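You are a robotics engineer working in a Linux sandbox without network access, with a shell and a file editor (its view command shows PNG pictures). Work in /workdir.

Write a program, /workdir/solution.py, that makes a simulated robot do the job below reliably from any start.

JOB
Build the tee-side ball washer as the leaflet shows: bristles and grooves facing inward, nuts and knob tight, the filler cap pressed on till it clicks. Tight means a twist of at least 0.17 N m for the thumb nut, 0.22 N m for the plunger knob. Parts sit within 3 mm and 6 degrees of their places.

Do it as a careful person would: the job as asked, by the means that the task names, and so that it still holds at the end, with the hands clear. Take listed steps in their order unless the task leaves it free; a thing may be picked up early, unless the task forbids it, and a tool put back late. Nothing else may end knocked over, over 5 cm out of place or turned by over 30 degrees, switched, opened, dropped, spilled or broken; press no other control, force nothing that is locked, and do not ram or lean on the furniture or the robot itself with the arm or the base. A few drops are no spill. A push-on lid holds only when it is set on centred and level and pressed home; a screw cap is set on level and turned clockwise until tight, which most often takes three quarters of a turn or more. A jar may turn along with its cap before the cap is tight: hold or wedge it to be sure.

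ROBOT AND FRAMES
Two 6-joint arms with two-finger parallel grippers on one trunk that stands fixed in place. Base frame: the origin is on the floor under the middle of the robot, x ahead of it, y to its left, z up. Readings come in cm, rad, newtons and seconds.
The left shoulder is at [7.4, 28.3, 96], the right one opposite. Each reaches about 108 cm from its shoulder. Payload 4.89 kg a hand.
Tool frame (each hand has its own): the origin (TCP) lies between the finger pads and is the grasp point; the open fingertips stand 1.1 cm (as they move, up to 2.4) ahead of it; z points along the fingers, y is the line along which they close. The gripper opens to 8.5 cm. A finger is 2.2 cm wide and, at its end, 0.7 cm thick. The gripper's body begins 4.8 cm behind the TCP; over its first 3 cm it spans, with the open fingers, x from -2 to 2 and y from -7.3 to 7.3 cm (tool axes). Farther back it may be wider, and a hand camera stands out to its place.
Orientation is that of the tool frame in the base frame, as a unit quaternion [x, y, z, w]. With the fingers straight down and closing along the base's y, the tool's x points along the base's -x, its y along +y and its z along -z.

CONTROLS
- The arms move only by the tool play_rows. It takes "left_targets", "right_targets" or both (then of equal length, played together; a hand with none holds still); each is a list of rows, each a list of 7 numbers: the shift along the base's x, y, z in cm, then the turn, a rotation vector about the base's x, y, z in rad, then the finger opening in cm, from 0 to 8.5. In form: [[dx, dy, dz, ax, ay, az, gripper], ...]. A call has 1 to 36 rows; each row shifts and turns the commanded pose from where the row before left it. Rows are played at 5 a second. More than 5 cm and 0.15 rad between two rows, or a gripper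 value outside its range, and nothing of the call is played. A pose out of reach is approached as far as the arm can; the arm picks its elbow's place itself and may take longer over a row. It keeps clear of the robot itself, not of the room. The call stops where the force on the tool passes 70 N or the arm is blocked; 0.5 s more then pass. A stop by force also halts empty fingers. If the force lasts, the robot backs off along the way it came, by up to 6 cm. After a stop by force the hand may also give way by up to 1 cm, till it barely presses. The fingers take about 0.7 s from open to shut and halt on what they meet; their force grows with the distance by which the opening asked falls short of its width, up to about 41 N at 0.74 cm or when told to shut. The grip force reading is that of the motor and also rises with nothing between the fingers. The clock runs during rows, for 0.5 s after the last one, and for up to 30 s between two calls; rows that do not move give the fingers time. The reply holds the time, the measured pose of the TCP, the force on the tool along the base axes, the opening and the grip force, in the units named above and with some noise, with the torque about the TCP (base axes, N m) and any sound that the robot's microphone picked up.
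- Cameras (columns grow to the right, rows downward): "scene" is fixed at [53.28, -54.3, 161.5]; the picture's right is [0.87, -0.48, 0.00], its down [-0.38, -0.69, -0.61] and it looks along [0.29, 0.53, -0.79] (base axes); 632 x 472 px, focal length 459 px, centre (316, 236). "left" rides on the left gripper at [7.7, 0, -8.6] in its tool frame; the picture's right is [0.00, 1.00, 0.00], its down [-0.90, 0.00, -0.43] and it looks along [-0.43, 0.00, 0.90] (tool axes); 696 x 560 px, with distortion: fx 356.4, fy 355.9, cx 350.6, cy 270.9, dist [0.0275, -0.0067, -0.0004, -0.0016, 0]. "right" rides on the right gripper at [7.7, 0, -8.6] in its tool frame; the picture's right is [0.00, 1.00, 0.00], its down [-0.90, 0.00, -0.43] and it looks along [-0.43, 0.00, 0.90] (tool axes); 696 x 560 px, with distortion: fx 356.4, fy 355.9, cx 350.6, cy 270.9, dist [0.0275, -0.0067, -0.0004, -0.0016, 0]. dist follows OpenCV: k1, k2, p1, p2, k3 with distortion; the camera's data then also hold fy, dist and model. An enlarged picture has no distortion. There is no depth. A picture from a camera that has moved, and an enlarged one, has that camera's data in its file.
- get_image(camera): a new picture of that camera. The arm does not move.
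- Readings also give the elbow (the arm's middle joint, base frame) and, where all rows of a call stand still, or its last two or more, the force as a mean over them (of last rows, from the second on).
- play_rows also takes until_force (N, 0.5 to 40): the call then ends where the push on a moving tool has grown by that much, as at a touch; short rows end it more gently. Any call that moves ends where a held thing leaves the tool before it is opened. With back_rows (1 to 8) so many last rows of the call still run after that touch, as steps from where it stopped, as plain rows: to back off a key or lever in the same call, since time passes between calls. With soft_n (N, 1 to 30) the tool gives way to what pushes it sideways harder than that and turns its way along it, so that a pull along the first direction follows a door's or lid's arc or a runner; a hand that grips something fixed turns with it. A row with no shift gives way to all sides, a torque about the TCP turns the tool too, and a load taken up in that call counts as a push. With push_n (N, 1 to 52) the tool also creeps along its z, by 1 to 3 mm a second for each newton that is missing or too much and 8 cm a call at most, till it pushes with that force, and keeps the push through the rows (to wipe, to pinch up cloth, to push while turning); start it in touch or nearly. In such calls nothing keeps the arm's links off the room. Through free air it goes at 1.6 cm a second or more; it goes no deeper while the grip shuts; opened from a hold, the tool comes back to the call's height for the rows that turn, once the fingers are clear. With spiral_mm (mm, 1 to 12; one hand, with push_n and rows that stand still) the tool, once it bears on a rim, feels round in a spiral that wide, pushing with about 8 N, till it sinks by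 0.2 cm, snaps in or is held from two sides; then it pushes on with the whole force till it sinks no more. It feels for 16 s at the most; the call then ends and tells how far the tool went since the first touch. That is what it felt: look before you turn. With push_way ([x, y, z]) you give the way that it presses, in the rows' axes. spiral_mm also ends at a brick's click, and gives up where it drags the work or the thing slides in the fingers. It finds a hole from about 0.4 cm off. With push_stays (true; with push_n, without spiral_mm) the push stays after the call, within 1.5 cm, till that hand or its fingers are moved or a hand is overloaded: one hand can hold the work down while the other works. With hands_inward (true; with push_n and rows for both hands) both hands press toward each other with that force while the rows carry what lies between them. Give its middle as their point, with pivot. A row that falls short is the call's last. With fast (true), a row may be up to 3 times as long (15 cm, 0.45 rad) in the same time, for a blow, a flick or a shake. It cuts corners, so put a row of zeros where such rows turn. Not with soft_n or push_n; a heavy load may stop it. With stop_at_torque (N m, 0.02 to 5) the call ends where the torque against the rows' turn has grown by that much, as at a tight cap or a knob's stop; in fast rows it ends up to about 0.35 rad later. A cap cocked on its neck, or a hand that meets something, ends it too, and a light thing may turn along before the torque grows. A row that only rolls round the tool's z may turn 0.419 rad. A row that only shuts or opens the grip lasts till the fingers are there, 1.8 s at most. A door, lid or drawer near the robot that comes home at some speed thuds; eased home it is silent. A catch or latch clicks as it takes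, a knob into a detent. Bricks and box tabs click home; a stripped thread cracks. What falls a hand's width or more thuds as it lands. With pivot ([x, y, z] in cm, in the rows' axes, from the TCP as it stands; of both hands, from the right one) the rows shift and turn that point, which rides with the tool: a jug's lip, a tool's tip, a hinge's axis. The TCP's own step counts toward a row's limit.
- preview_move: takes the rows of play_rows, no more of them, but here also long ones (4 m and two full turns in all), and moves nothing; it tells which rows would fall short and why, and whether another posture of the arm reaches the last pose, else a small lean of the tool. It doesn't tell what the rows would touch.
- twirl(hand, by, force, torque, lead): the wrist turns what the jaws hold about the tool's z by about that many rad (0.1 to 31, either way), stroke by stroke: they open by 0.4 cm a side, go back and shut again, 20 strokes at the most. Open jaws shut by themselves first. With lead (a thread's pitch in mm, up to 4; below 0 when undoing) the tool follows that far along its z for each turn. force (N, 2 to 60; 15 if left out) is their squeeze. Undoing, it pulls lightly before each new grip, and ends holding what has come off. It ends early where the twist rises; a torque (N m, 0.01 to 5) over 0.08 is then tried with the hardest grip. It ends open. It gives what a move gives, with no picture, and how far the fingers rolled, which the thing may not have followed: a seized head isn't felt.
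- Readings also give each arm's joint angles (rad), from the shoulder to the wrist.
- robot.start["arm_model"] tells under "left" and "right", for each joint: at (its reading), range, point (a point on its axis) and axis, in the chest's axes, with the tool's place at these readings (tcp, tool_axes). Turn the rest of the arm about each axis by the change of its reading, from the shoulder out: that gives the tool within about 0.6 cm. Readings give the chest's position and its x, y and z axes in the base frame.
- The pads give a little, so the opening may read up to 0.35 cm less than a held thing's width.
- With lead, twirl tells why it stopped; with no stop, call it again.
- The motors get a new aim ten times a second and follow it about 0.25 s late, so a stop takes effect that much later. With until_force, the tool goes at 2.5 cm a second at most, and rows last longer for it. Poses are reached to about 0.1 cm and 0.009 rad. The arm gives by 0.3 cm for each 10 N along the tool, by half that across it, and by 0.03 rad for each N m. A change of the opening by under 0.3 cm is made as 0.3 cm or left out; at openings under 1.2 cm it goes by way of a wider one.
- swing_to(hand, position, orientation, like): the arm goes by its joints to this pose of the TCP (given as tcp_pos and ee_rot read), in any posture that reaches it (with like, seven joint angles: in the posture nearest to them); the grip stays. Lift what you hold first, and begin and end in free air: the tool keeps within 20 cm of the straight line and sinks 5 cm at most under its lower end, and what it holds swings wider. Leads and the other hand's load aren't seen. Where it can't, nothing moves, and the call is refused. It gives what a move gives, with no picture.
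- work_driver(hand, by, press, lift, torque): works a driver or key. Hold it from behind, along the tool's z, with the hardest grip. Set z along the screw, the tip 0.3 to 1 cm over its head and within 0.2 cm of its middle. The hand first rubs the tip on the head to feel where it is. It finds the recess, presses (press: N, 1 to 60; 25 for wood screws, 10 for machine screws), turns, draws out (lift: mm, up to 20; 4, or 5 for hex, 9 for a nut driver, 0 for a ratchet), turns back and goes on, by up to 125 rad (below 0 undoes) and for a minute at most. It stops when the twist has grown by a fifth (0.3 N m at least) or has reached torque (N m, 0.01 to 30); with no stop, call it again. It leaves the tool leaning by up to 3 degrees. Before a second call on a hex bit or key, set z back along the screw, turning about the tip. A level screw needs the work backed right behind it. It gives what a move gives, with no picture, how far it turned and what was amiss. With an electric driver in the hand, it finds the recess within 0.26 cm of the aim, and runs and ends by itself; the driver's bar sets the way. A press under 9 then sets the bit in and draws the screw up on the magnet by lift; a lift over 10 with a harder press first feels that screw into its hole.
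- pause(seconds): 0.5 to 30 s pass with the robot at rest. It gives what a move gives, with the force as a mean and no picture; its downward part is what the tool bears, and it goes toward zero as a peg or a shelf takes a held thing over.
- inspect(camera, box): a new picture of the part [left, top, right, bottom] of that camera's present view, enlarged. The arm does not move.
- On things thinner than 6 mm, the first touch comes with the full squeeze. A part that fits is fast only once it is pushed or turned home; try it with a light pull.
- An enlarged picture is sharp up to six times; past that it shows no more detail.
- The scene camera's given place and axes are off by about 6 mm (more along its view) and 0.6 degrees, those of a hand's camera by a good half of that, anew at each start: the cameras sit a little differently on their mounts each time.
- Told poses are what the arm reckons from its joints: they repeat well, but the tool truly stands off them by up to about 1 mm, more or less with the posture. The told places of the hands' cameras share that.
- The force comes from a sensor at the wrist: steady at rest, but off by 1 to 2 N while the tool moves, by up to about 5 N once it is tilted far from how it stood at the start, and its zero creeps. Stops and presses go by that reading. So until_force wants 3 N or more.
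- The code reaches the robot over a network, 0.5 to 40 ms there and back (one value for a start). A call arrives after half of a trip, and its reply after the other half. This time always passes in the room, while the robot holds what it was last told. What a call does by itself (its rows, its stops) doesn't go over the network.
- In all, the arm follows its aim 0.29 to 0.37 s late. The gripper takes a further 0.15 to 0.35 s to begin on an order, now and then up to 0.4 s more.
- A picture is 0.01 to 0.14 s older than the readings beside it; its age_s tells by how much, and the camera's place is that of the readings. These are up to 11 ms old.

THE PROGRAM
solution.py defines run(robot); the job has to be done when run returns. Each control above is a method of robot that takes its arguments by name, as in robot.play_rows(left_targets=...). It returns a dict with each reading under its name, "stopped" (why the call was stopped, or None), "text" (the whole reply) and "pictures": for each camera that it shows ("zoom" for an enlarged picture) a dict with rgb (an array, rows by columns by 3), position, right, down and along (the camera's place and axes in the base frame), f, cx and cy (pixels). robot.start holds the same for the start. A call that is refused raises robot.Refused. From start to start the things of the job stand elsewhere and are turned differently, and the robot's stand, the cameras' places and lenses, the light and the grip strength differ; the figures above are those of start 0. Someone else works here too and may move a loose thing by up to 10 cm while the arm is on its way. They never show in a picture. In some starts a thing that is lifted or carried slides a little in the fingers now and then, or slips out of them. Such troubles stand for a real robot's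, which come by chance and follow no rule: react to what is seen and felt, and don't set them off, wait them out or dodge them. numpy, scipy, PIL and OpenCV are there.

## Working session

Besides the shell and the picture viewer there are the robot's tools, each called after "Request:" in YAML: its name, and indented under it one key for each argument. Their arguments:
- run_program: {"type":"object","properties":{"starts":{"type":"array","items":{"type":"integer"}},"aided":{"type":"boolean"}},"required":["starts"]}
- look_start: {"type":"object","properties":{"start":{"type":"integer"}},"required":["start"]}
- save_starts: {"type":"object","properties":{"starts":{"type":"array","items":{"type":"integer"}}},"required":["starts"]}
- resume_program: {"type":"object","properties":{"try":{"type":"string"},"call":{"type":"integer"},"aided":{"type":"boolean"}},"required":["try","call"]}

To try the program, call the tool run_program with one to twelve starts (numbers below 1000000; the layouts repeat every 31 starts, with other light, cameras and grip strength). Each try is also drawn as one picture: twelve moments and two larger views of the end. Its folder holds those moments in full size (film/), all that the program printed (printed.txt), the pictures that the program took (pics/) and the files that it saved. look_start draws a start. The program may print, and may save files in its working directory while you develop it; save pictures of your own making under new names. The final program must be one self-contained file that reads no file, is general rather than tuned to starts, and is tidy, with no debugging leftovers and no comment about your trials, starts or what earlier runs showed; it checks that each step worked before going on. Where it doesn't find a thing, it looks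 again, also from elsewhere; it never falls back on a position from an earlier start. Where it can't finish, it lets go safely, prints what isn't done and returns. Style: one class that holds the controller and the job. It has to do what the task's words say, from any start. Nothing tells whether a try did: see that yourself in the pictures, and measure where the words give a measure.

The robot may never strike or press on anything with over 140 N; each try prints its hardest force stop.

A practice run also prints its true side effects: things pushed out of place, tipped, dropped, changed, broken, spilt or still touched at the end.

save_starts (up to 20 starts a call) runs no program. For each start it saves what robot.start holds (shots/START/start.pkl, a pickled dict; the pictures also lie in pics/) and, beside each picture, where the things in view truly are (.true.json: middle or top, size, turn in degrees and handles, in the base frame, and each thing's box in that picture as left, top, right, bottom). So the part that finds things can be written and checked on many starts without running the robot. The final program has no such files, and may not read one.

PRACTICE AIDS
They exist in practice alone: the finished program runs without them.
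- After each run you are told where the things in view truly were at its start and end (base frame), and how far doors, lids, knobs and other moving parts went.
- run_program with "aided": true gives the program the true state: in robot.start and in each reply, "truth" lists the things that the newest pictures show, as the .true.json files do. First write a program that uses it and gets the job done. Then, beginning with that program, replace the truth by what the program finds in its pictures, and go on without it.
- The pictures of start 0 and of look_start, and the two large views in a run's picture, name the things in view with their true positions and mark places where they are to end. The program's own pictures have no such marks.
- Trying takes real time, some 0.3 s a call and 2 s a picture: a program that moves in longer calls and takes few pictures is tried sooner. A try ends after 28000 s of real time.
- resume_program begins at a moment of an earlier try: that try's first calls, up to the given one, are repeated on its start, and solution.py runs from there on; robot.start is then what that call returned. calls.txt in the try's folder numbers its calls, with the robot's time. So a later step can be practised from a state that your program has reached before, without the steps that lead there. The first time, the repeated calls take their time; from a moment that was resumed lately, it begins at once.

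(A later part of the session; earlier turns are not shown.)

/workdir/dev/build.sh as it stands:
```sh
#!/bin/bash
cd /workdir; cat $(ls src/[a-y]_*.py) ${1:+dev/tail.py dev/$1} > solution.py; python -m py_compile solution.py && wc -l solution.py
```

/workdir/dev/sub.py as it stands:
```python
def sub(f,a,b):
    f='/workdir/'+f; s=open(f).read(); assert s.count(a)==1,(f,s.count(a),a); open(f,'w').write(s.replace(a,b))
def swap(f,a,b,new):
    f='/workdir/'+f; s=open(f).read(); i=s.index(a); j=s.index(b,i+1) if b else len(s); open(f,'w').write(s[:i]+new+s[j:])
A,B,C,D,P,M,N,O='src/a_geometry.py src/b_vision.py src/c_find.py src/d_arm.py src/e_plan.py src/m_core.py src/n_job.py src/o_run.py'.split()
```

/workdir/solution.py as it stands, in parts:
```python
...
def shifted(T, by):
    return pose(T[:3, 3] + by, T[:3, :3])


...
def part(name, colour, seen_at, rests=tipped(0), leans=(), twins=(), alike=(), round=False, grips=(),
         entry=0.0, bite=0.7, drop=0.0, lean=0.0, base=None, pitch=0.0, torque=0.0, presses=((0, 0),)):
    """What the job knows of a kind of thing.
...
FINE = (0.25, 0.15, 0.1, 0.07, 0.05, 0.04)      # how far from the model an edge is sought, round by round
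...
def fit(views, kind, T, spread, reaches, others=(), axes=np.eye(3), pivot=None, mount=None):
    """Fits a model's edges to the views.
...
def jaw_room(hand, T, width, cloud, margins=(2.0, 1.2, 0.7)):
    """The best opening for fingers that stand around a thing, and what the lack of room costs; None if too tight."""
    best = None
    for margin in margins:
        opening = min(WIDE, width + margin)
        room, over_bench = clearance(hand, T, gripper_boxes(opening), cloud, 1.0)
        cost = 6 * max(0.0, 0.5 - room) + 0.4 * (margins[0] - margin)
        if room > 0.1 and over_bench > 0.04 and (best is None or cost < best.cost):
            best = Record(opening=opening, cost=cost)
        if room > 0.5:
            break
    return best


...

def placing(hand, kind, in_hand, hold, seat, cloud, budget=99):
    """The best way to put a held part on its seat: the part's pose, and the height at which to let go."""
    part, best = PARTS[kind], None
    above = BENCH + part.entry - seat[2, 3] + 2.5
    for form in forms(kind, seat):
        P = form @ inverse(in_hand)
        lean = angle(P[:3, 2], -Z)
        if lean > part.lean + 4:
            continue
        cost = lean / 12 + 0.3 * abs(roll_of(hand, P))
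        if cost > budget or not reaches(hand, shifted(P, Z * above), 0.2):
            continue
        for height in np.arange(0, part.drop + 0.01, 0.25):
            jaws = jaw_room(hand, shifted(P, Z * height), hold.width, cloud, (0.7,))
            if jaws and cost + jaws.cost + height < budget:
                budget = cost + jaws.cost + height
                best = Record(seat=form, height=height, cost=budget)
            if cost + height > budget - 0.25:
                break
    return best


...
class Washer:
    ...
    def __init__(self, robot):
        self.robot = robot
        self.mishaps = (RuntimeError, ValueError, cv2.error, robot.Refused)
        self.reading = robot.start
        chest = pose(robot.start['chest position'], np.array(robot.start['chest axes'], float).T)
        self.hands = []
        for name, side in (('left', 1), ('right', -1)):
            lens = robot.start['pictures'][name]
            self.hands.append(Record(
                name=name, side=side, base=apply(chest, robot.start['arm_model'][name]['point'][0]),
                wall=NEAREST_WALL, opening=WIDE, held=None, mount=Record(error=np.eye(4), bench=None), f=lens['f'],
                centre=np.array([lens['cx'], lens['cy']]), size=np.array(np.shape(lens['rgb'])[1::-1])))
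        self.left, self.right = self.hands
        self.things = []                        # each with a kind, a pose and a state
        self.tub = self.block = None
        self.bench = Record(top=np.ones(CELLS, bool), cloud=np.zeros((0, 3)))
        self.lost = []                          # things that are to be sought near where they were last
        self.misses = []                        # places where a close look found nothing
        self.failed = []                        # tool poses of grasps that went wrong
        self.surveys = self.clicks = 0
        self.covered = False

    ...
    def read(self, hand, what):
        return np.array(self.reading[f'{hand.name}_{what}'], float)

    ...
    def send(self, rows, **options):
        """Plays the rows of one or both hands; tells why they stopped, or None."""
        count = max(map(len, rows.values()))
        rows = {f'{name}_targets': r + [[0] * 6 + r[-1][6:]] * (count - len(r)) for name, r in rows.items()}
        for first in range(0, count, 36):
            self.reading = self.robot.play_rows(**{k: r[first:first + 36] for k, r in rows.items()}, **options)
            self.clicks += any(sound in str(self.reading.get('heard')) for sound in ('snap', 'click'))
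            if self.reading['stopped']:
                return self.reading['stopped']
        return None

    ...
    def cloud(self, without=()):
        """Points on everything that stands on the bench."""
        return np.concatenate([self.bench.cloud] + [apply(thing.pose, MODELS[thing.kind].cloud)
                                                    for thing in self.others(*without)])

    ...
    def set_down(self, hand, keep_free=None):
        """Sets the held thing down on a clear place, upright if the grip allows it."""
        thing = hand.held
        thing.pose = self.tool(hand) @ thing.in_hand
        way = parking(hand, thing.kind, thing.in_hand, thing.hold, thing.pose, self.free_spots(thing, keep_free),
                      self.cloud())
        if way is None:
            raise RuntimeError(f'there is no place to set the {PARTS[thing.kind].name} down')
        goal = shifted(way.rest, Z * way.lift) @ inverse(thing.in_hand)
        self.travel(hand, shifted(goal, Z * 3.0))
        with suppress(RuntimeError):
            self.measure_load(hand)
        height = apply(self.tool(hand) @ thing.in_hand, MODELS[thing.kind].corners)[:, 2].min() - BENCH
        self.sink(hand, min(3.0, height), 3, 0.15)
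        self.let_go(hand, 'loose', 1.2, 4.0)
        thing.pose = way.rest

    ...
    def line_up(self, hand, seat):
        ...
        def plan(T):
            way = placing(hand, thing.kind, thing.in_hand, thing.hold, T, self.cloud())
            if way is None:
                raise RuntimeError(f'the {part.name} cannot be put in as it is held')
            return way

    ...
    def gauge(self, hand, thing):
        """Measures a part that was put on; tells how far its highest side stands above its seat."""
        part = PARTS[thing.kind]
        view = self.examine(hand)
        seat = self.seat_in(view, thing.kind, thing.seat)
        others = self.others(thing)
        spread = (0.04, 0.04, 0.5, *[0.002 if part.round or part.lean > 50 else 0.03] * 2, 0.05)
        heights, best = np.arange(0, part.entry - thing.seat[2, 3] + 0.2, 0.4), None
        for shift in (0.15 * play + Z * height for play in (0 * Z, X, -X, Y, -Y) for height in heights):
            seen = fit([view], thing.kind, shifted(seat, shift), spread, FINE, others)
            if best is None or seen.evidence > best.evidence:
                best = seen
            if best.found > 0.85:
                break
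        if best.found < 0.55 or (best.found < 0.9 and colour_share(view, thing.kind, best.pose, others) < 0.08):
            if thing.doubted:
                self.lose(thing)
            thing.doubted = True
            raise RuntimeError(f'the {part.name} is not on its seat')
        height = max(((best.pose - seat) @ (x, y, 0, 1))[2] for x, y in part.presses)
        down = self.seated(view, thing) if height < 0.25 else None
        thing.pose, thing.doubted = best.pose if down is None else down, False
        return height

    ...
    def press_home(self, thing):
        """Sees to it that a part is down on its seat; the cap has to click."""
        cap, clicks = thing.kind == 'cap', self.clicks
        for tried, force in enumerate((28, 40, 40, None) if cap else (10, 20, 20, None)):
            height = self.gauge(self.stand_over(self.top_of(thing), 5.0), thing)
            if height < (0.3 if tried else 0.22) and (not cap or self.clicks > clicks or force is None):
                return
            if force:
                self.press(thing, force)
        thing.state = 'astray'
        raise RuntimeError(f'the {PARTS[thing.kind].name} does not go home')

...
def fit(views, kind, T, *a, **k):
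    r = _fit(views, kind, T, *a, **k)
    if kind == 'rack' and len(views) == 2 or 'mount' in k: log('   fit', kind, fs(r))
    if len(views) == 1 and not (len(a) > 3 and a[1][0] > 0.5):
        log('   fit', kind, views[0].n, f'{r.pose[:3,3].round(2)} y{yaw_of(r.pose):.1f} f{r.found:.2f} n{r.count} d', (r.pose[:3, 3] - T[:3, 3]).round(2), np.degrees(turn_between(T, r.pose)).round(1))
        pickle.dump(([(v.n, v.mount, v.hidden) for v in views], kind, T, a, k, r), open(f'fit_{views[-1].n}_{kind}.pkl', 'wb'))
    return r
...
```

View /tmp/m.png

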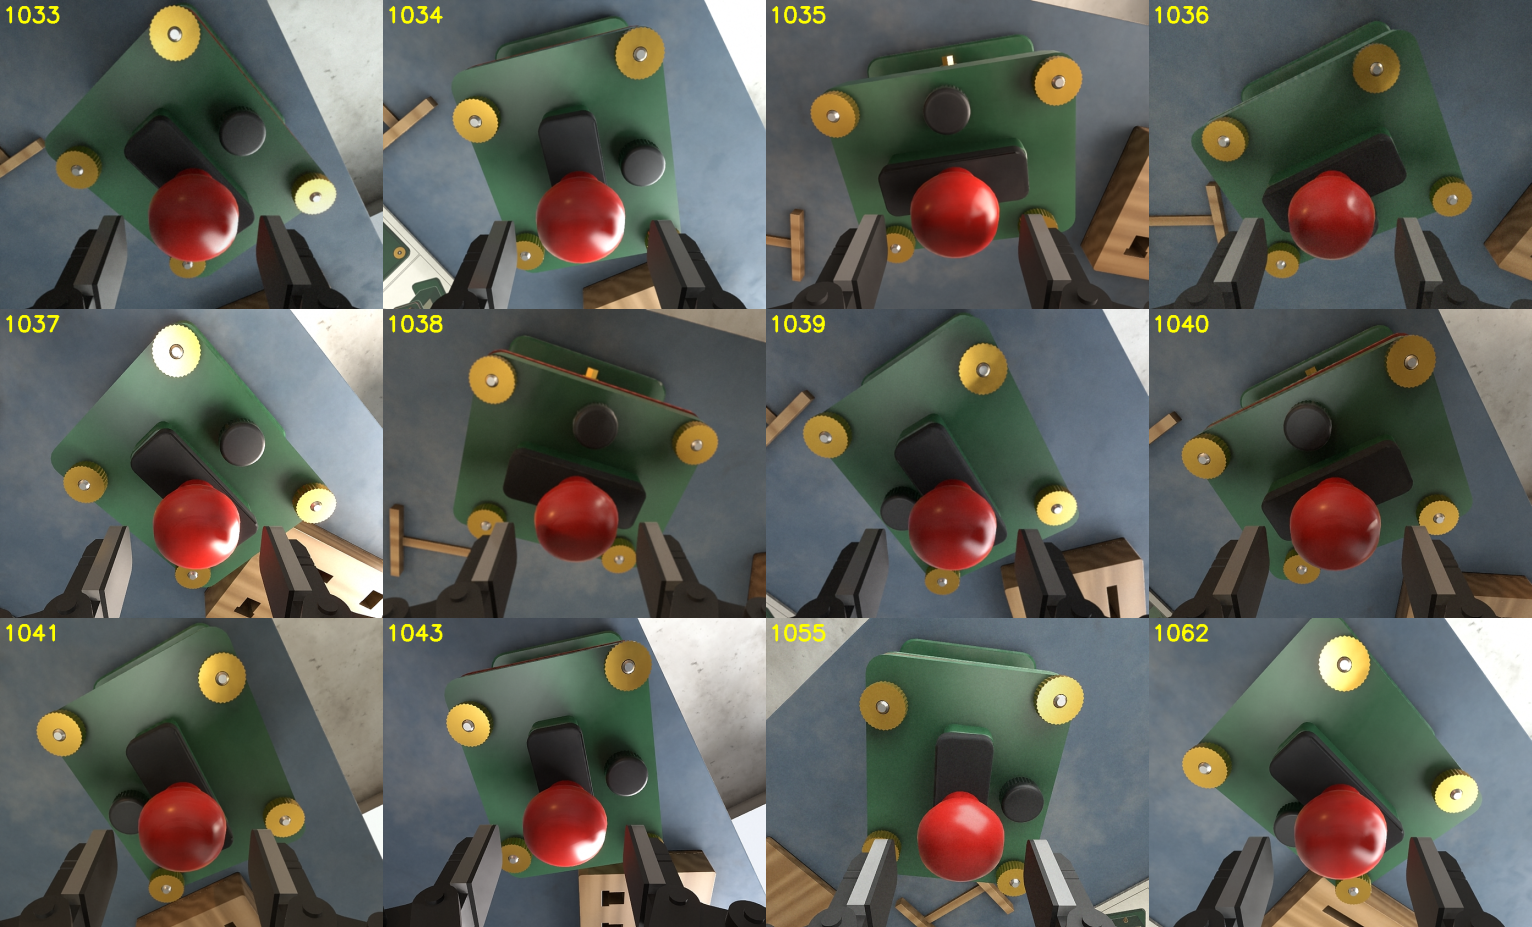

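```bash
cd /workdir && show(){ awk "/STEP $2/,/STEP $3/" runs/033_start$1/log.txt | grep -v "SAVED\|EXC\|load $\|located\|stock" | sed -E 's/^\[([0-9]+) [0-9]+s\/[0-9]+\] +/\1 /; s/  +/ /g; s/ T \[.*gf [0-9.]+//' | awk '!(/ fit / && c[$3 $4]++>0)' | cut -c1-135; }; show 1038 cap bumper | head -36; echo; show 1039 bumper knob | head -30; echo; show 1055 bumper knob | head -24
```

```text
432 STEP cap
436 recognise cap [434, 436] [ 67.03 -19.08 75.01] yaw -1.1 tilt 4.0 found 0.89 n 106 ev 0.34 ov 0.64 0.6s
436 picks cap left tool [ 67.06 -19.05 77.81] yaw 178.9 tilt 180.0 w 2.4 op 4.4 cost 0.8 3.3s
439 fit cap 439 [ 67.2 -19.08 75. ] y-1.1 f0.98 n54 d [ 0.13 -0.02 0. ] [-0.2 0.1 -0. ]
442 took cap [67.18, -19.1, 80.33] F [-0.5, -1.2, -0.3] 
443 fit cap 443 [ 67.18 -19.17 77.48] y-1.1 f0.95 n43 d [ 0.01 -0.05 0. ] [ 0. 0. -0.]
443 in_hand [-0.002 -0.052 2.855] [ 0. -0. -57.3] op 2.37
445 fit cap 445 [66.54 7.59 93.18] y-4.1 f0.98 n41 d [ 0.02 -0.04 0. ] [ 0. 0. -0.]
445 in_hand [-0.01 -0.042 2.855] [ 0. -0. -57.3] op 2.37
446 fit cover 446 [69.06 7.35 86.23] y-94.3 f0.80 n71 d [0.13 0.01 0.03] [ 0. -0. -0.1]
451 > rows l until_force=5 [65.47, 7.65, 91.36] F [0.0, -1.5, 0.9] stopped in row 10 TOUCH 
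456 > rows l until_force=5 [65.44, 7.64, 91.37] F [-0.8, -1.6, 0.5] stopped in row 10 TOUCH 
460 > rows l until_force=5 [65.6, 7.58, 91.34] F [-0.2, -0.8, 1.0] stopped in row 10 TOUCH 
463 > rows l until_force=5 [65.44, 7.76, 91.36] F [-0.7, -1.0, 0.8] stopped in row 10 TOUCH 
468 > rows l until_force=5 [65.36, 7.54, 91.34] F [-0.2, -1.1, 0.5] stopped in row 10 TOUCH 
471 > rows l until_force=5 [65.58, 7.69, 91.36] F [-0.3, -1.1, 1.0] stopped in row 10 TOUCH 
474 > rows l until_force=5 [65.52, 7.54, 91.34] F [-0.6, -0.9, 0.7] stopped in row 9 TOUCH 
479 > rows l until_force=5 [65.26, 7.69, 91.36] F [-1.1, -0.9, 1.2] stopped in row 10 TOUCH 
483 > rows l until_force=5 [65.31, 7.55, 91.35] F [-0.7, -1.2, 1.2] stopped in row 10 TOUCH 
486 > rows l until_force=5 [65.65, 7.71, 91.35] F [-0.7, -1.5, 0.7] stopped in row 10 TOUCH 
489 > rows l until_force=5 [65.59, 7.54, 91.34] F [-0.4, -1.5, 0.9] stopped in row 10 TOUCH 
493 > rows l until_force=5 [65.45, 7.81, 91.37] F [-1.0, -0.8, 0.8] stopped in row 10 TOUCH 
497 > rows l until_force=5 [65.53, 7.46, 91.34] F [-0.6, -0.7, 1.3] stopped in row 10 TOUCH 
499 fit cap 499 [65.51 7.43 90.97] y-4.5 f0.91 n43 d [-0.01 -0.06 0. ] [ 0. 0. -0.]
499 in_hand [ 0.011 -0.056 2.855] [ 0. 0. -57.3] op 2.37
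501 fit cap 501 [66.69 7.5 93.2 ] y-4.1 f0.97 n38 d [ 0.01 -0.03 0. ] [-0. 0. -0.]
501 in_hand [-0.003 -0.033 2.855] [ 0. 0. -57.3] op 2.37
502 fit cover 502 [69.08 7.33 86.23] y-94.4 f0.81 n74 d [ 0.02 -0.02 0.03] [ 0. -0. -0.1]
511 fit cover 511 [69.05 7.33 86.2 ] y-94.2 f0.73 n55 d [-0.04 0. -0. ] [-0. -0. 0.2]
511 fit cap 511 [65.48 7.56 88.11] y-94.1 f0.94 n54 d [-0.01 -0.03 0.31] [ 0. -0. 0.1]
511 gauge cap 0.31 
517 > rows l until_force=28 [65.47, 7.58, 91.51] F [-3.1, 0.2, 3.6] heard: snap | sto TOUCH stopped in row 24 (left hand): the force on
520 fit cover 520 [69.03 7.31 86.19] y-94.0 f0.79 n58 d [-0.01 -0.02 -0.01] [-0. -0. 0.2]
520 fit cap 520 [65.47 7.55 87.98] y-94.0 f0.83 n54 d [ 0. -0.01 0.18] [0. 0. 0.]
520 gauge cap 0.43 
524 > rows l until_force=40 [65.29, 7.58, 91.5] F [-1.9, -0.1, 3.0] stopped in row 31 TOUCH 

432 STEP bumper
437 recognise bumper [435, 437] [101.8 -41.5 74.11] yaw 108.5 tilt 1.6 found 0.93 n 132 ev 0.47 ov 0.87 0.5s
437 picks bumper right tool [102.24 -41.36 75.76] yaw -161.5 tilt 164.0 w 7.6 op 8.5 cost 5.2 0.3s
439 fit bumper 439 [101.93 -41.41 74.01] y108.4 f1.00 n68 d [0.12 0.09 0.01] [ 0. 0. -0.1]
443 took bumper [102.4, -41.28, 78.3] F [1.7, 0.1, -0.9] 
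444 fit bumper 444 [101.97 -41.37 76.6 ] y108.1 f1.00 n57 d [0.01 0.07 0.01] [ 0.1 0.2 -0.4]
444 in_hand [0.888 0.062 1.515] [-16.1 -0.2 -55. ] op 7.56
444 TROUBLE RuntimeError('the bumper cannot be put in as it is held') @ plan < line_up < put_on < fit_part
458 STEP bumper
459 fit bumper 459 [ 72.24 9.77 102.6 ] y-87.4 f0.98 n57 d [-0.06 -0.04 0. ] [-0. -0.1 -0.6]
459 in_hand [0.85 0.037 1.514] [-16. -0.2 -55. ] op 7.56
459 TROUBLE RuntimeError('the bumper cannot be put in as it is held') @ plan < line_up < put_on < fit_part
473 parking [ 68.8 -16. 74. ] yaw 92.7 tilt 0.0 lift 0.10 cost 3.6
475 fit bumper 475 [ 68.86 -16.1 76.98] y92.7 f1.00 n57 d [0.05 0.04 0.02] [ 0.2 0.2 -0.5]
475 in_hand [0.865 0.037 1.515] [-16. -0.2 -55. ] op 7.56
478 STEP bumper
482 recognise bumper [480, 482] [ 68.78 -16.14 74.1 ] yaw 92.8 tilt 0.0 found 0.99 n 132 ev 0.54 ov 0.85 0.4s
482 picks bumper right tool [ 68.78 -16.14 76.51] yaw -87.2 tilt 180.0 w 2.8 op 4.8 cost 0.5 0.1s
484 fit bumper 484 [ 68.78 -16.12 74. ] y92.8 f0.98 n66 d [0.01 0.01 0. ] [ 0.1 -0.1 0. ]
487 took bumper [68.75, -16.14, 78.97] F [1.4, 0.1, -0.5] 
488 fit bumper 488 [ 68.67 -16.05 76.45] y92.4 f1.00 n54 d [-0.08 0.08 0. ] [-0. -0. -0.4]
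488 in_hand [-0.084 0.074 2.518] [ -0.2 0. -57.3] op 2.75
490 fit bumper 490 [74.14 4.68 94.18] y81.8 f1.00 n55 d [-0.04 0.05 0. ] [-0. -0. -0.4]
490 in_hand [-0.047 0.045 2.518] [ -0.2 0. -57.3] op 2.75
491 fit cover 491 [73.55 0.99 86.23] y81.6 f0.92 n86 d [-0.02 0.01 0.03] [-0. 0.1 0.3]
491 fit paddle 491 [73.66 0.89 75.4 ] y82.0 f0.86 n22 d [ 0.11 -0.1 0. ] [0. 0. 0.4]
500 fit cover 500 [73.6 1.02 86.24] y81.6 f0.97 n60 d [0.05 0.03 0.04] [-0. 0. -0.]
500 fit paddle 500 [73.76 0.92 75.4 ] y81.7 f0.71 n14 d [ 0.16 -0.11 0. ] [0. 0. 0.]
500 fit bumper 500 [73.69 0.91 89.49] y81.7 f0.97 n66 d [-0.06 -0. -0.01] [-0.7 0.4 0. ]
500 gauge bumper 0.01 

443 STEP bumper
447 recognise bumper [445, 447] [100.49 -30.9 74.01] yaw 102.0 tilt 0.0 found 1.00 n 132 ev 0.55 ov 0.87 0.4s
447 picks bumper right tool [100.93 -30.8 75.76] yaw -168.0 tilt 164.0 w 7.6 op 8.5 cost 5.1 0.2s
449 fit bumper 449 [100.46 -30.89 74.01] y102.1 f0.99 n68 d [-0.02 0.01 0.01] [ 0. -0.1 0.1]
452 took bumper [100.9, -30.78, 78.21] F [-0.9, 1.1, -0.8] 
453 fit bumper 453 [100.51 -30.92 76.38] y102.0 f1.00 n57 d [ 0.01 -0.06 0. ] [ 0.1 -0.1 -0.1]
453 in_hand [ 0.917 -0.058 1.634] [-16.2 -0. -55. ] op 7.56
453 TROUBLE RuntimeError('the bumper cannot be put in as it is held') @ plan < line_up < put_on < fit_part
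456 > rows r until_force=20 [100.86, -30.77, 80.22] F [-0.5, 0.7, -0.6] stopped in row 4 (right hand): the held thing left the tool; th
467 STEP bumper
468 fit bumper 468 [ 68.67 13.49 102.58] y-83.3 f0.39 n44 d [-0.02 0.07 0. ] [ 0. -0.1 0. ]
468 TROUBLE RuntimeError('the bumper does not sit well in the hand') @ measure_load < line_up < put_on < fit_part
488 glimpses [484, 486, 488] []
488 hunt bumper [69. 13.] None 0s
488 STEP bumper
493 recognise bumper [491, 493] [104.09 -30.18 74.16] yaw 101.6 tilt 0.0 found 1.00 n 134 ev 0.56 ov 0.89 0.4s
493 picks bumper None 0.4s
493 picks bumper right tool [104.35 -30.12 75.84] yaw -168.4 tilt 156.0 w 7.6 op 8.5 cost 5.5 0.3s
495 fit bumper 495 [104.14 -30.18 74.02] y101.6 f0.99 n70 d [ 0.05 -0. 0.02] [ 0. -0. -0.]
499 took bumper [104.36, -30.19, 78.3] F [-0.8, 0.8, -1.1] 
500 fit bumper 500 [104.12 -30.29 76.4 ] y101.7 f0.93 n57 d [ 0.01 -0.05 0. ] [-0.1 -0.3 0.3]
500 in_hand [ 0.996 -0.047 1.641] [-22.8 0.2 -52.6] op 7.56
500 parking [ 89.6 -43.2 74. ] yaw 101.7 tilt 0.0 lift 0.00 cost 1.2
502 fit bumper 502 [ 89.6 -43.2 77.05] y102.2 f1.00 n57 d [ 0.02 -0.04 0.01] [-0.1 -0.1 0.3]
```

```bash
cd /workdir && grep -h "heard: snap" runs/0{26,28,32,33}_*/log.txt | grep -o "until_force=[0-9]*" | sort | uniq -c; cat > /tmp/e4.py <<'EOF'
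import sys; sys.path.insert(0,'dev')
from sub import *
sub(P, "def placing(hand, kind, in_hand, hold, seat, cloud, budget=99):", "def placing(hand, kind, in_hand, hold, seat, cloud, budget=99, slack=4):")
sub(P, "if lean > part.lean + 4:", "if lean > part.lean + slack:")
sub(N, "way = placing(hand, thing.kind, thing.in_hand, thing.hold, T, self.cloud())", "way = placing(hand, thing.kind, thing.in_hand, thing.hold, T, self.cloud(), slack=7)")
sub(N, '''        heights, best = np.arange(0, part.entry - thing.seat[2, 3] + 0.2, 0.4), None
        for shift in (0.15 * play + Z * height for play in (0 * Z, X, -X, Y, -Y) for height in heights):
            seen = fit([view], thing.kind, shifted(seat, shift), spread, FINE, others)
            if best is None or seen.evidence > best.evidence:
                best = seen
            if best.found > 0.85:
                break
''', '''        best = None
        for aside in (0 * Z, X, -X, Y, -Y):
            for height in np.arange(0, part.entry - thing.seat[2, 3] + 0.2, 0.4):
                seen = fit([view], thing.kind, shifted(seat, 0.15 * aside + Z * height), spread, FINE, others)
                if best is None or seen.evidence > best.evidence:
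                    best = seen
                if best.found > 0.85:
                    break
            if best.found > 0.65:
                break
''')
sub(N, "cap, clicks = thing.kind == 'cap', self.clicks", "cap = thing.kind == 'cap'")
sub(N, '''            if height < (0.3 if tried else 0.22) and (not cap or self.clicks > clicks or force is None):
                return
''', '''            if cap and self.clicked and height < 0.6:
                return
            if height < (0.3 if tried else 0.22) and not (cap and force):
                return
''')
sub(N, '''        thing = hand.held
        for tries in (13, 31):''', '''        thing, self.clicked = hand.held, False
        for tries in (13, 31):''')
sub(M, '''        self.surveys = self.clicks = 0
        self.covered = False''', '''        self.surveys = 0
        self.covered = self.clicked = False''')
sub(M, "self.clicks += any(", "self.clicked |= any(")
EOF
python /tmp/e4.py && dev/build.sh && awk 'length>120' src/*.py; grep -n "clicks\b" solution.py; python -m pyflakes solution.py 2>&1 | head; cat src/c_find.py
```

```text
     43 until_force=28
2060 solution.py
python3.13: No module named pyflakes


# ---------------------------------------------------------------- finding things

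BENCH_COLOUR = np.array([78.0, 92.0, 112.0])


def ramp(value, start, end):
    return np.clip((value - start) / (end - start), 0, 1)


def bench_colour(view):
    """The colour that the bench has in a wide view."""
    grid = np.stack(np.meshgrid(np.arange(64.0, 100), np.arange(-45.0, 50), BENCH), -1).reshape(-1, 3)
    pixels = project(view, grid)
    colours = sample(view.levels[1], pixels[in_picture(view, pixels)][None] / 2)[0]
    colour = np.median(colours, 0)
    for _ in range(3):
        off = np.log((colours + 8) / (colour + 8))
        colour = np.median(colours[np.ptp(off, axis=1) < np.percentile(np.ptp(off, axis=1), 60)], 0)
    return colour


def colours_of(view):
    """For each colour, how much each pixel has of it."""
    if view.colours is None:
        image = cv2.GaussianBlur(view.levels[0], (0, 0), 0.9) * (BENCH_COLOUR / view.mount.bench) + 8
        r, g, b = np.log(image).astype(np.float32).transpose(2, 0, 1)
        red, blue, light = r - g, b - (r + g) / 2, np.maximum(np.maximum(r, g), b) - np.float32(np.log(120))
        green = ramp(red + 0.65 * blue, -0.1, -0.2) * ramp(blue, -0.35, -0.2) * ramp(red, -0.15, -0.25)
        scarlet = ramp(red + 0.3 * blue, 0.17, 0.3)
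        warm = ramp(blue, 0.02, -0.1) * (1 - scarlet) * (1 - green)
        gold = np.maximum(ramp(red + 0.33 * blue, -0.01, -0.07) * ramp(blue, -0.08, -0.2), ramp(blue, -0.55, -0.75))
        plain = (1 - green) * (1 - scarlet) * (1 - warm)
        black = plain * ramp(light + 3 * blue, 0.12, -0.18) * ramp(light, -0.15, -0.35)
        white = (1 - green) * (1 - scarlet) * ramp(light - 2 * blue.clip(0), 0.0, 0.2) * ramp(blue, -0.2, -0.1) \
            * ramp(red, 0.07, 0.02)
        deep_blue = ramp(blue, 0.38, 0.5)
        view.colours = dict(green=green, red=scarlet, gold=warm * gold, black=black,
                            wood=warm * (1 - gold) * (1 - white), white=white, blue=deep_blue,
                            bench=plain * (1 - black) * (1 - white) * (1 - deep_blue) * ramp(blue, 0.08, 0.14))
    return view.colours


def paint(canvas, to_pixels, solids, T, value=1):
    for solid in solids:
        outline = cv2.convexHull((to_pixels(apply(T, solid.corners)) * 16).astype(np.int32))
        cv2.fillConvexPoly(canvas, outline, value, cv2.LINE_8, 4)
    return canvas


def blocked(view, others=()):
    """The pixels that the fingers or the other things take up."""
    canvas = np.zeros(view.size[::-1], np.uint8)
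    for solids, T, _ in view.hidden + [(MODELS[o.kind].solids, o.pose, 0) for o in others]:
        if (apply(inverse(camera_of(view)) @ T, solids[0].corners)[:, 2] > 0.5).all():
            paint(canvas, lambda points: project(view, points).clip(-2000, 2000), solids, T)
    return cv2.dilate(canvas, np.ones((3, 3))) > 0


def contrast_template(mask, rim):
    """Weights that give the mean inside a mask less the mean in a band around it."""
    band = cv2.dilate(mask, cv2.getStructuringElement(cv2.MORPH_ELLIPSE, (2 * rim + 1,) * 2)) - mask
    return (mask / max(mask.sum(), 1) - band / max(band.sum(), 1)).astype(np.float32)


CELL, CORNER, CELLS = 0.2, np.array([48.0, -80.0]), (380, 800)      # the plan: rows along x, columns along y


def cell_place(cells):
    return CORNER + CELL * np.asarray(cells, float)


def place_cell(points):
    return ((np.asarray(points)[..., :2] - CORNER) / CELL).round().astype(int).clip(0, np.array(CELLS) - 1)


def plan_map(views, colour, z, others=()):
    """The bench from above: how much of a colour the views see at height z."""
    total, count = np.zeros(CELLS, np.float32), np.zeros(CELLS, np.float32)
    for view in views:
        C = camera_of(view)
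        lens = np.array([[view.f[0], 0, view.centre[0]], [0, view.f[1], view.centre[1]], [0, 0, 1]])
        H = lens @ C[:3, :3].T @ np.array([CELL * Y, CELL * X, (*CORNER, z) - C[:3, 3]]).T
        free = (~blocked(view, others)).astype(np.float32)
        layers = np.dstack([colours_of(view)[colour] * free, free])
        layers = cv2.warpPerspective(layers.astype(np.float32), H, CELLS[::-1],
                                     flags=cv2.INTER_LINEAR | cv2.WARP_INVERSE_MAP)
        total += layers[..., 0]
        count += layers[..., 1]
    return total / np.maximum(count, 0.5)


def largest_region(mask):
    """The convex hull of the largest patch of a mask, as a mask."""
    contours = cv2.findContours(mask.astype(np.uint8), cv2.RETR_EXTERNAL, cv2.CHAIN_APPROX_SIMPLE)[0]
    region = np.zeros(mask.shape, np.uint8)
    if contours:
        cv2.fillConvexPoly(region, cv2.convexHull(max(contours, key=cv2.contourArea)), 1)
    return region > 0


def morph(mask, operation, size):
    shape = cv2.getStructuringElement(cv2.MORPH_ELLIPSE, (int(size / CELL) | 1,) * 2)
    return cv2.morphologyEx(mask.astype(np.uint8), operation, shape) > 0


def surroundings(views, others):
    """The usable bench top, the wall to its left, and points on the leaflet and the low wooden stands."""
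    plan = plan_map(views, 'bench', BENCH, others)
    plain = plan > 0.7
    (x0, y0), (x1, y1) = place_cell((68, -45)), place_cell((100, 50))
    faint = np.flatnonzero(morph((plan[x0:x1] > 0.3).mean(0, keepdims=True) > 0.3, cv2.MORPH_OPEN, 2.0))
    wall = max(NEAREST_WALL, cell_place((0, faint.max(initial=0)))[1] + 5.5)
    rows = np.flatnonzero(morph(plain[:, y0:y1].mean(1, keepdims=True) > 0.3, cv2.MORPH_OPEN, 2.0))
    columns = np.flatnonzero(morph(plain[x0:x1].mean(0, keepdims=True) > 0.7, cv2.MORPH_OPEN, 2.0))
    bench = np.zeros(CELLS, bool)
    bench[rows.min(initial=x0):rows.max(initial=x1), columns.min(initial=y0):columns.max(initial=y1)] = True
    white = (plan_map(views, 'white', BENCH, others) > 0.45) & bench
    white[:place_cell((92, 0))[0]] = False
    leaflet = largest_region(morph(white, cv2.MORPH_CLOSE, 2.0))
    columns = np.flatnonzero(leaflet.any(0))[::4]
    foot = ring(cell_place(np.c_[leaflet.argmax(0)[columns], columns]), BENCH)
    bench &= ~np.maximum.accumulate(leaflet, 0)
    wood = (plan_map(views, 'wood', BENCH + 1, others) > 0.55) & morph(bench, cv2.MORPH_ERODE, 1.5)
    wood = morph(wood, cv2.MORPH_OPEN, 0.6)
    count, labels = cv2.connectedComponents(wood.astype(np.uint8))
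    wood &= (np.bincount(labels.ravel(), minlength=count) * CELL ** 2 > 2.0)[labels]
    board = largest_region(morph(wood, cv2.MORPH_OPEN, 4.0))
    if board.any():
        corners = cv2.boxPoints(cv2.minAreaRect(cv2.findNonZero(board.astype(np.uint8))))
        board = cv2.fillConvexPoly(np.zeros(CELLS, np.uint8), corners.round().astype(np.int32), 1) > 0
    cloud = [foot + (0.3 * h, 0, h) for h in np.arange(0, 32.0, 0.8)]
    for mask, height in ((board, 1.0), (wood & ~morph(board, cv2.MORPH_DILATE, 1.5), 1.2)):
        cells = np.argwhere(mask)
        rim = ~morph(mask, cv2.MORPH_ERODE, 0.6)[mask]
        cloud.append(ring(cell_place(cells[rim | (cells % 2 == 0).all(1)]), BENCH + height))
        cloud.append(ring(cell_place(cells[rim]), BENCH + height / 2))
    return Record(top=bench, wall=wall, cloud=np.concatenate(cloud))


def coloured(kind):
    return [solid for solid in MODELS[kind].solids if solid.colour == PARTS[kind].colour]


def resting(kind, rotation, at):
    """The pose of a thing that lies on the bench, turned so, with its middle over a place."""
    shape = MODELS[kind]
    T = pose(turn=rotation[:3, :3])
    return shifted(T, np.r_[at[:2] - apply(T, shape.middle)[:2], BENCH - apply(T, shape.corners)[:, 2].min()])


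def sightings(views, kind, area, others=()):
    """Likely poses of a kind of thing in the wide views, each with a score, the best first."""
    part, shape = PARTS[kind], MODELS[kind]
    plan = plan_map(views, part.colour, BENCH + part.seen_at, others)
    size = int((shape.radius + 1.5) / CELL)
    best, poses, which = np.full(CELLS, -1, np.float32), [], np.zeros(CELLS, int)
    for degrees in [0] if part.round else range(0, 360 if kind == 'rack' else 180, 6):
        poses.append(resting(kind, level(0, 0, 0, degrees) @ part.rests[0], np.zeros(2)))
        tops = [s for s in coloured(kind) if apply(poses[-1], s.corners)[:, 2].max() > BENCH + part.seen_at - 1.5]
        mask = paint(np.zeros((2 * size + 1,) * 2, np.uint8), lambda p: p[:, 1::-1] / CELL + size, tops, poses[-1])
        score = cv2.filter2D(plan, -1, contrast_template(mask, 4))
        which[score > best], best = len(poses) - 1, np.maximum(best, score)
    best[~area] = -1
    found = []
    while len(found) < 8 and best.max() > 0.15:
        cell = np.unravel_index(best.argmax(), CELLS)
        found.append((float(best[cell]), shifted(poses[which[cell]], (*cell_place(cell), 0))))
        cv2.circle(best, (int(cell[1]), int(cell[0])), int(min(4, 1.6 * np.median(shape.half)) / CELL), -1, -1)
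    return found


def silhouette_search(views, kind, near, slack, rotations, heights, others):
    """For each rotation, the pose near a place at which the thing's outline best fits its colour."""
    shape, solids = MODELS[kind], coloured(kind)
    cell = max(shape.radius / 28, 0.07)
    rim = max(2, int(0.45 / cell))
    size = int(1.25 * shape.radius / cell) + rim + 1
    span = np.arange(-slack, slack + 1e-6, max(cell, slack / 14))
    grid = np.stack(np.meshgrid(near[0] + span, near[1] + span, heights), -1).reshape(-1, 3)
    middle, crops = grid.mean(0), []
    for view in views:
        centre = project(view, middle)
        scale = cell * view.f[0] / (apply(inverse(camera_of(view)), middle)[2])
        if scale <= 0 or not in_picture(view, centre, -10):
            continue
        shifts = ((project(view, grid) - centre) / scale).round().astype(int)
        reach = abs(shifts).max()
        amount = np.where(blocked(view, others), 0.4, colours_of(view)[PARTS[kind].colour]).astype(np.float32)
        warp = np.c_[np.eye(2) * scale, centre - (size + reach) * scale]
        crop = cv2.warpAffine(cv2.GaussianBlur(amount, (0, 0), 0.4 * scale), warp, (2 * (size + reach) + 1,) * 2,
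                              flags=cv2.INTER_LINEAR | cv2.WARP_INVERSE_MAP, borderValue=0.4)
        crops.append((view, centre, scale, crop, shifts + reach))
    found = []
    for R in rotations if crops else ():
        T, score = shifted(R, middle - apply(R, shape.middle)), 0
        for view, centre, scale, crop, shifts in crops:
            mask = np.zeros((2 * size + 1,) * 2, np.uint8)
            to_eye = apply(inverse(T), camera_of(view)[:3, 3]) - solids[0].middle
            before = [s for s in shape.solids if not s.colour and (s.middle - solids[0].middle)[1] * to_eye[1] > 0]
            for group, value in ((solids, 1), (before, 0)):
                paint(mask, lambda p: (project(view, p) - centre) / scale + size, group, T, value)
            match = cv2.matchTemplate(crop, contrast_template(mask, rim), cv2.TM_CCORR)
            score = score + match[shifts[:, 1], shifts[:, 0]] / len(crops)
        bottom = grid[:, 2] - middle[2] + apply(T, shape.corners)[:, 2].min()
        score = score - 0.5 * (BENCH - 0.15 - bottom).clip(0)
        found.append((float(score.max()), shifted(T, grid[score.argmax()] - middle)))
    return sorted(found, key=lambda item: -item[0])


def attitudes(kind, sort):
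    """Groups of rotations for a thing that lies 'flat', is 'leaning' or has 'tumbled' anyhow."""
    part = PARTS[kind]
    turns = [level(0, 0, 0, degrees) for degrees in range(0, 360, 15 if part.round else 5)]
    if sort == 'flat':
        return [distinct(kind, [turn @ rest for turn in turns]) for rest in part.rests]
    if sort == 'leaning':
        return [distinct(kind, [turn @ lean @ rest for lean in part.leans for turn in turns])
                for rest in part.rests if part.leans]
    k = np.arange(260) + 0.5
    rise, heading = 1 - k / 130, k * np.pi * (3 - np.sqrt(5))
    axes = np.c_[np.sqrt(1 - rise ** 2)[:, None] * np.c_[np.cos(heading), np.sin(heading)], rise]
    return [[pose(turn=swing(Z, axis)) @ turn for axis in axes for turn in turns[::99 if part.round else 4]]]


def same_colour(kind, things):
    return [thing for thing in things if PARTS[thing.kind].colour == PARTS[kind].colour]


def recognise(views, kind, guess, slack, others, sorts, hints=()):
    """The pose of a loose thing near a guess, from two or more views; None if it isn't there."""
    part, shape = PARTS[kind], MODELS[kind]
    near, anywhere, results = apply(guess, shape.middle), 'tumbled' in sorts, []
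    body = np.concatenate([solid.corners for solid in coloured(kind)])

    def refine(T, overlap, tilt, reaches):
        result = fit(views, kind, T, (0.5, 0.5, 0.5, tilt, tilt, max(tilt, 0.15)), reaches + FINE, others)
        sunk = max(0.0, BENCH - 0.08 - apply(result.pose, shape.corners)[:, 2].min())
        result.merit = result.evidence - sunk + 0.3 * overlap + 0.05 * (tilt < 0.01) - 9 * (result.count < 15)
        result.overlap = overlap
        results.append(result)
        return result.pose

    for sort in sorts:
        found, chosen = [], []
        for rotations in attitudes(kind, sort):
            lift = [apply(resting(kind, R, near), shape.middle)[2] for R in rotations[::3]]
            heights = (near[2] + np.linspace(-slack, slack, 13) if anywhere
                       else np.arange(min(lift), max(lift) + 1.3, 0.25))
            found += silhouette_search(views, kind, near, slack, rotations, heights,
                                       same_colour(kind, others) if anywhere else others)
        for overlap, T in sorted(found, key=lambda item: -item[0]):
            if overlap > 0.25 and len(chosen) < 2 * len(sorts) - 1 and all(apart(kind, T, U) > 12 for _, U in chosen):
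                chosen.append((overlap, T))
        for overlap, T in chosen:
            for twin in part.twins:
                start = T @ turned(np.eye(4), twin, (body.min(0) + body.max(0)) / 2)
                refine(start, overlap, 0.15, (0.35,))
                if sort == 'tumbled':
                    refine(start, overlap, 0.3, (0.9, 0.7, 0.5, 0.35))
                elif len(sorts) > 1 and sort == 'flat':
                    refine(refine(start, overlap, 1e-4, (0.7, 0.5, 0.35)), overlap, 0.15, ())
        for T in hints if sort == 'flat' else ():
            refine(T, chosen[0][0] if chosen else 0.3, 0.005, (0.35,))
        best = max(results, key=lambda result: result.merit, default=None)
        if best and best.found > 0.85 and best.overlap > 0.55 and not anywhere:
            break
    return best if best and best.found > 0.6 and best.count >= 15 else None


def colour_share(view, kind, T, others):
    """How much of what should show of a thing has its colour."""
    points = apply(T, np.concatenate([skin(solid, 0.2) for solid in coloured(kind)]))
    bodies = [(MODELS[kind].solids, T, -0.04)] + view.hidden + [(MODELS[o.kind].solids, o.pose, 0.03) for o in others]
    points = points[in_picture(view, project(view, points))][:30000]
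    pixels = project(view, points[~screened(points, camera_of(view)[:3, 3], bodies)])
    return float(sample(colours_of(view)[PARTS[kind].colour], pixels[None]).mean()) if len(pixels) else 0.0


def glimpses(views, kind, at, area, others):
    """Points in the space around a place where the views agree on a thing's colour, the likeliest first."""
    step, span = 0.5, np.arange(-17, 17, 0.5)
    grid = np.stack(np.meshgrid(at[0] + span, at[1] + span, BENCH + np.arange(0.25, 20, step), indexing='ij'), -1)
    points, votes = grid.reshape(len(span) ** 2, -1, 3), []
    for view in views:
        pixels = project(view, points)
        masked = sample(blocked(view, same_colour(kind, others)).astype(np.float32), pixels) > 0
        amount = sample(colours_of(view)[PARTS[kind].colour], pixels)
        votes.append((np.sign(amount - 0.4) * (in_picture(view, pixels) & ~masked)).ravel())
    points, votes = points.reshape(-1, 3), np.array(votes)
    agreed = ((votes > 0).sum(0) >= 2) & area[tuple(place_cell(points).T)]
    bodies = [(MODELS[o.kind].solids, o.pose, 0.1) for o in others]
    for view, vote in zip(views, votes):
        vote[agreed] *= ~screened(points[agreed], camera_of(view)[:3, 3], bodies)
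    agreed &= ((votes > 0).sum(0) >= 2) & (votes >= 0).all(0)
    labels = label(agreed.reshape(grid.shape[:3]), np.ones((3, 3, 3)))[0].ravel()
    bulk = sum(ConvexHull(solid.corners).volume for solid in coloured(kind))
    misfit = abs(np.log((np.bincount(labels)[1:] * step ** 3) / (1.5 * bulk)))
    return [points[labels == k + 1].mean(0) for k in np.argsort(misfit) if misfit[k] < 2.5]


def settled(kind, T):
    """A measured pose, made exact where the thing lies flat on the bench or on the board."""
    shape = MODELS[kind]
    up = max((*T[:3, :3].T, *-T[:3, :3].T), key=lambda axis: axis[2])
    flat = turned(T, swing(up, Z), apply(T, shape.middle))
    height = apply(flat, shape.corners)[:, 2].min() - BENCH
    if np.radians(angle(up, Z)) * shape.radius < 0.16 and abs(height - round(height)) < 0.22 and height < 1.5:
        return shifted(flat, Z * (round(height) - height))
    return T


def apart(kind, A, B):
    """The angle between two attitudes of a thing, not counting turns that leave its outline alike."""
    part = PARTS[kind]
    twins = [B[:3, :3] @ pose(turn=twin)[:3, :3] for twin in (*part.twins, *part.alike)]
    if part.round:
        return min(angle(A[:3, 2], R[:, 2]) for R in twins)
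    return min(np.degrees(np.arccos(np.clip(((A[:3, :3] * R).sum() - 1) / 2, -1, 1))) for R in twins)


def distinct(kind, rotations):
    """The rotations without those that give the same outline as an earlier one."""
    part, seen, kept = PARTS[kind], set(), []
    for R in rotations:
        forms = [R @ pose(turn=twin) for twin in (*part.twins, *part.alike)]
        keys = [tuple((form[:3, 2:3] if part.round else form[:3, :3]).round(2).ravel() + 0.0) for form in forms]
        if keys[0] not in seen:
            kept.append(R)
        seen.update(keys)
    return kept
```

```bash
cd /workdir && wc -l solution.py && python -c "import ast;ast.parse(open('solution.py').read())" && tail -30 solution.py && ls runs | tail -5 && md5sum solution.py
```

```text
2060 solution.py
                print(f'Trouble: {error}')
        raise RuntimeError(trouble)

    # ------------------------------------------------------------ the job

    def build(self):
        done = 0
        try:
            self.persist(self.get_bearings)
            self.persist(self.bring_tub_near)
            for kind, seat in STEPS:
                self.persist(self.fit_part, kind, seat)
                done += 1
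            print('The ball washer is built.')
        except RuntimeError as error:
            print(f'Giving up: {error}. Not done: ' + ', '.join(PARTS[kind].name for kind, _ in STEPS[done:]) + '.')
        for hand in self.hands:
            self.withdraw(hand)

    def withdraw(self, hand):
        """Leaves a hand empty and clear of the work."""
        for step in (self.back_off, lambda hand: hand.held and self.set_down(hand), self.park):
            try:
                step(hand)
            except self.mishaps as error:
                print(f'Trouble: {error}')


def run(robot):
    Washer(robot).build()
033_start1040
033_start1041
033_start1043
033_start1055
033_start1062
af5602f30f44a012d3eb3c01ffee4be5  solution.py
```

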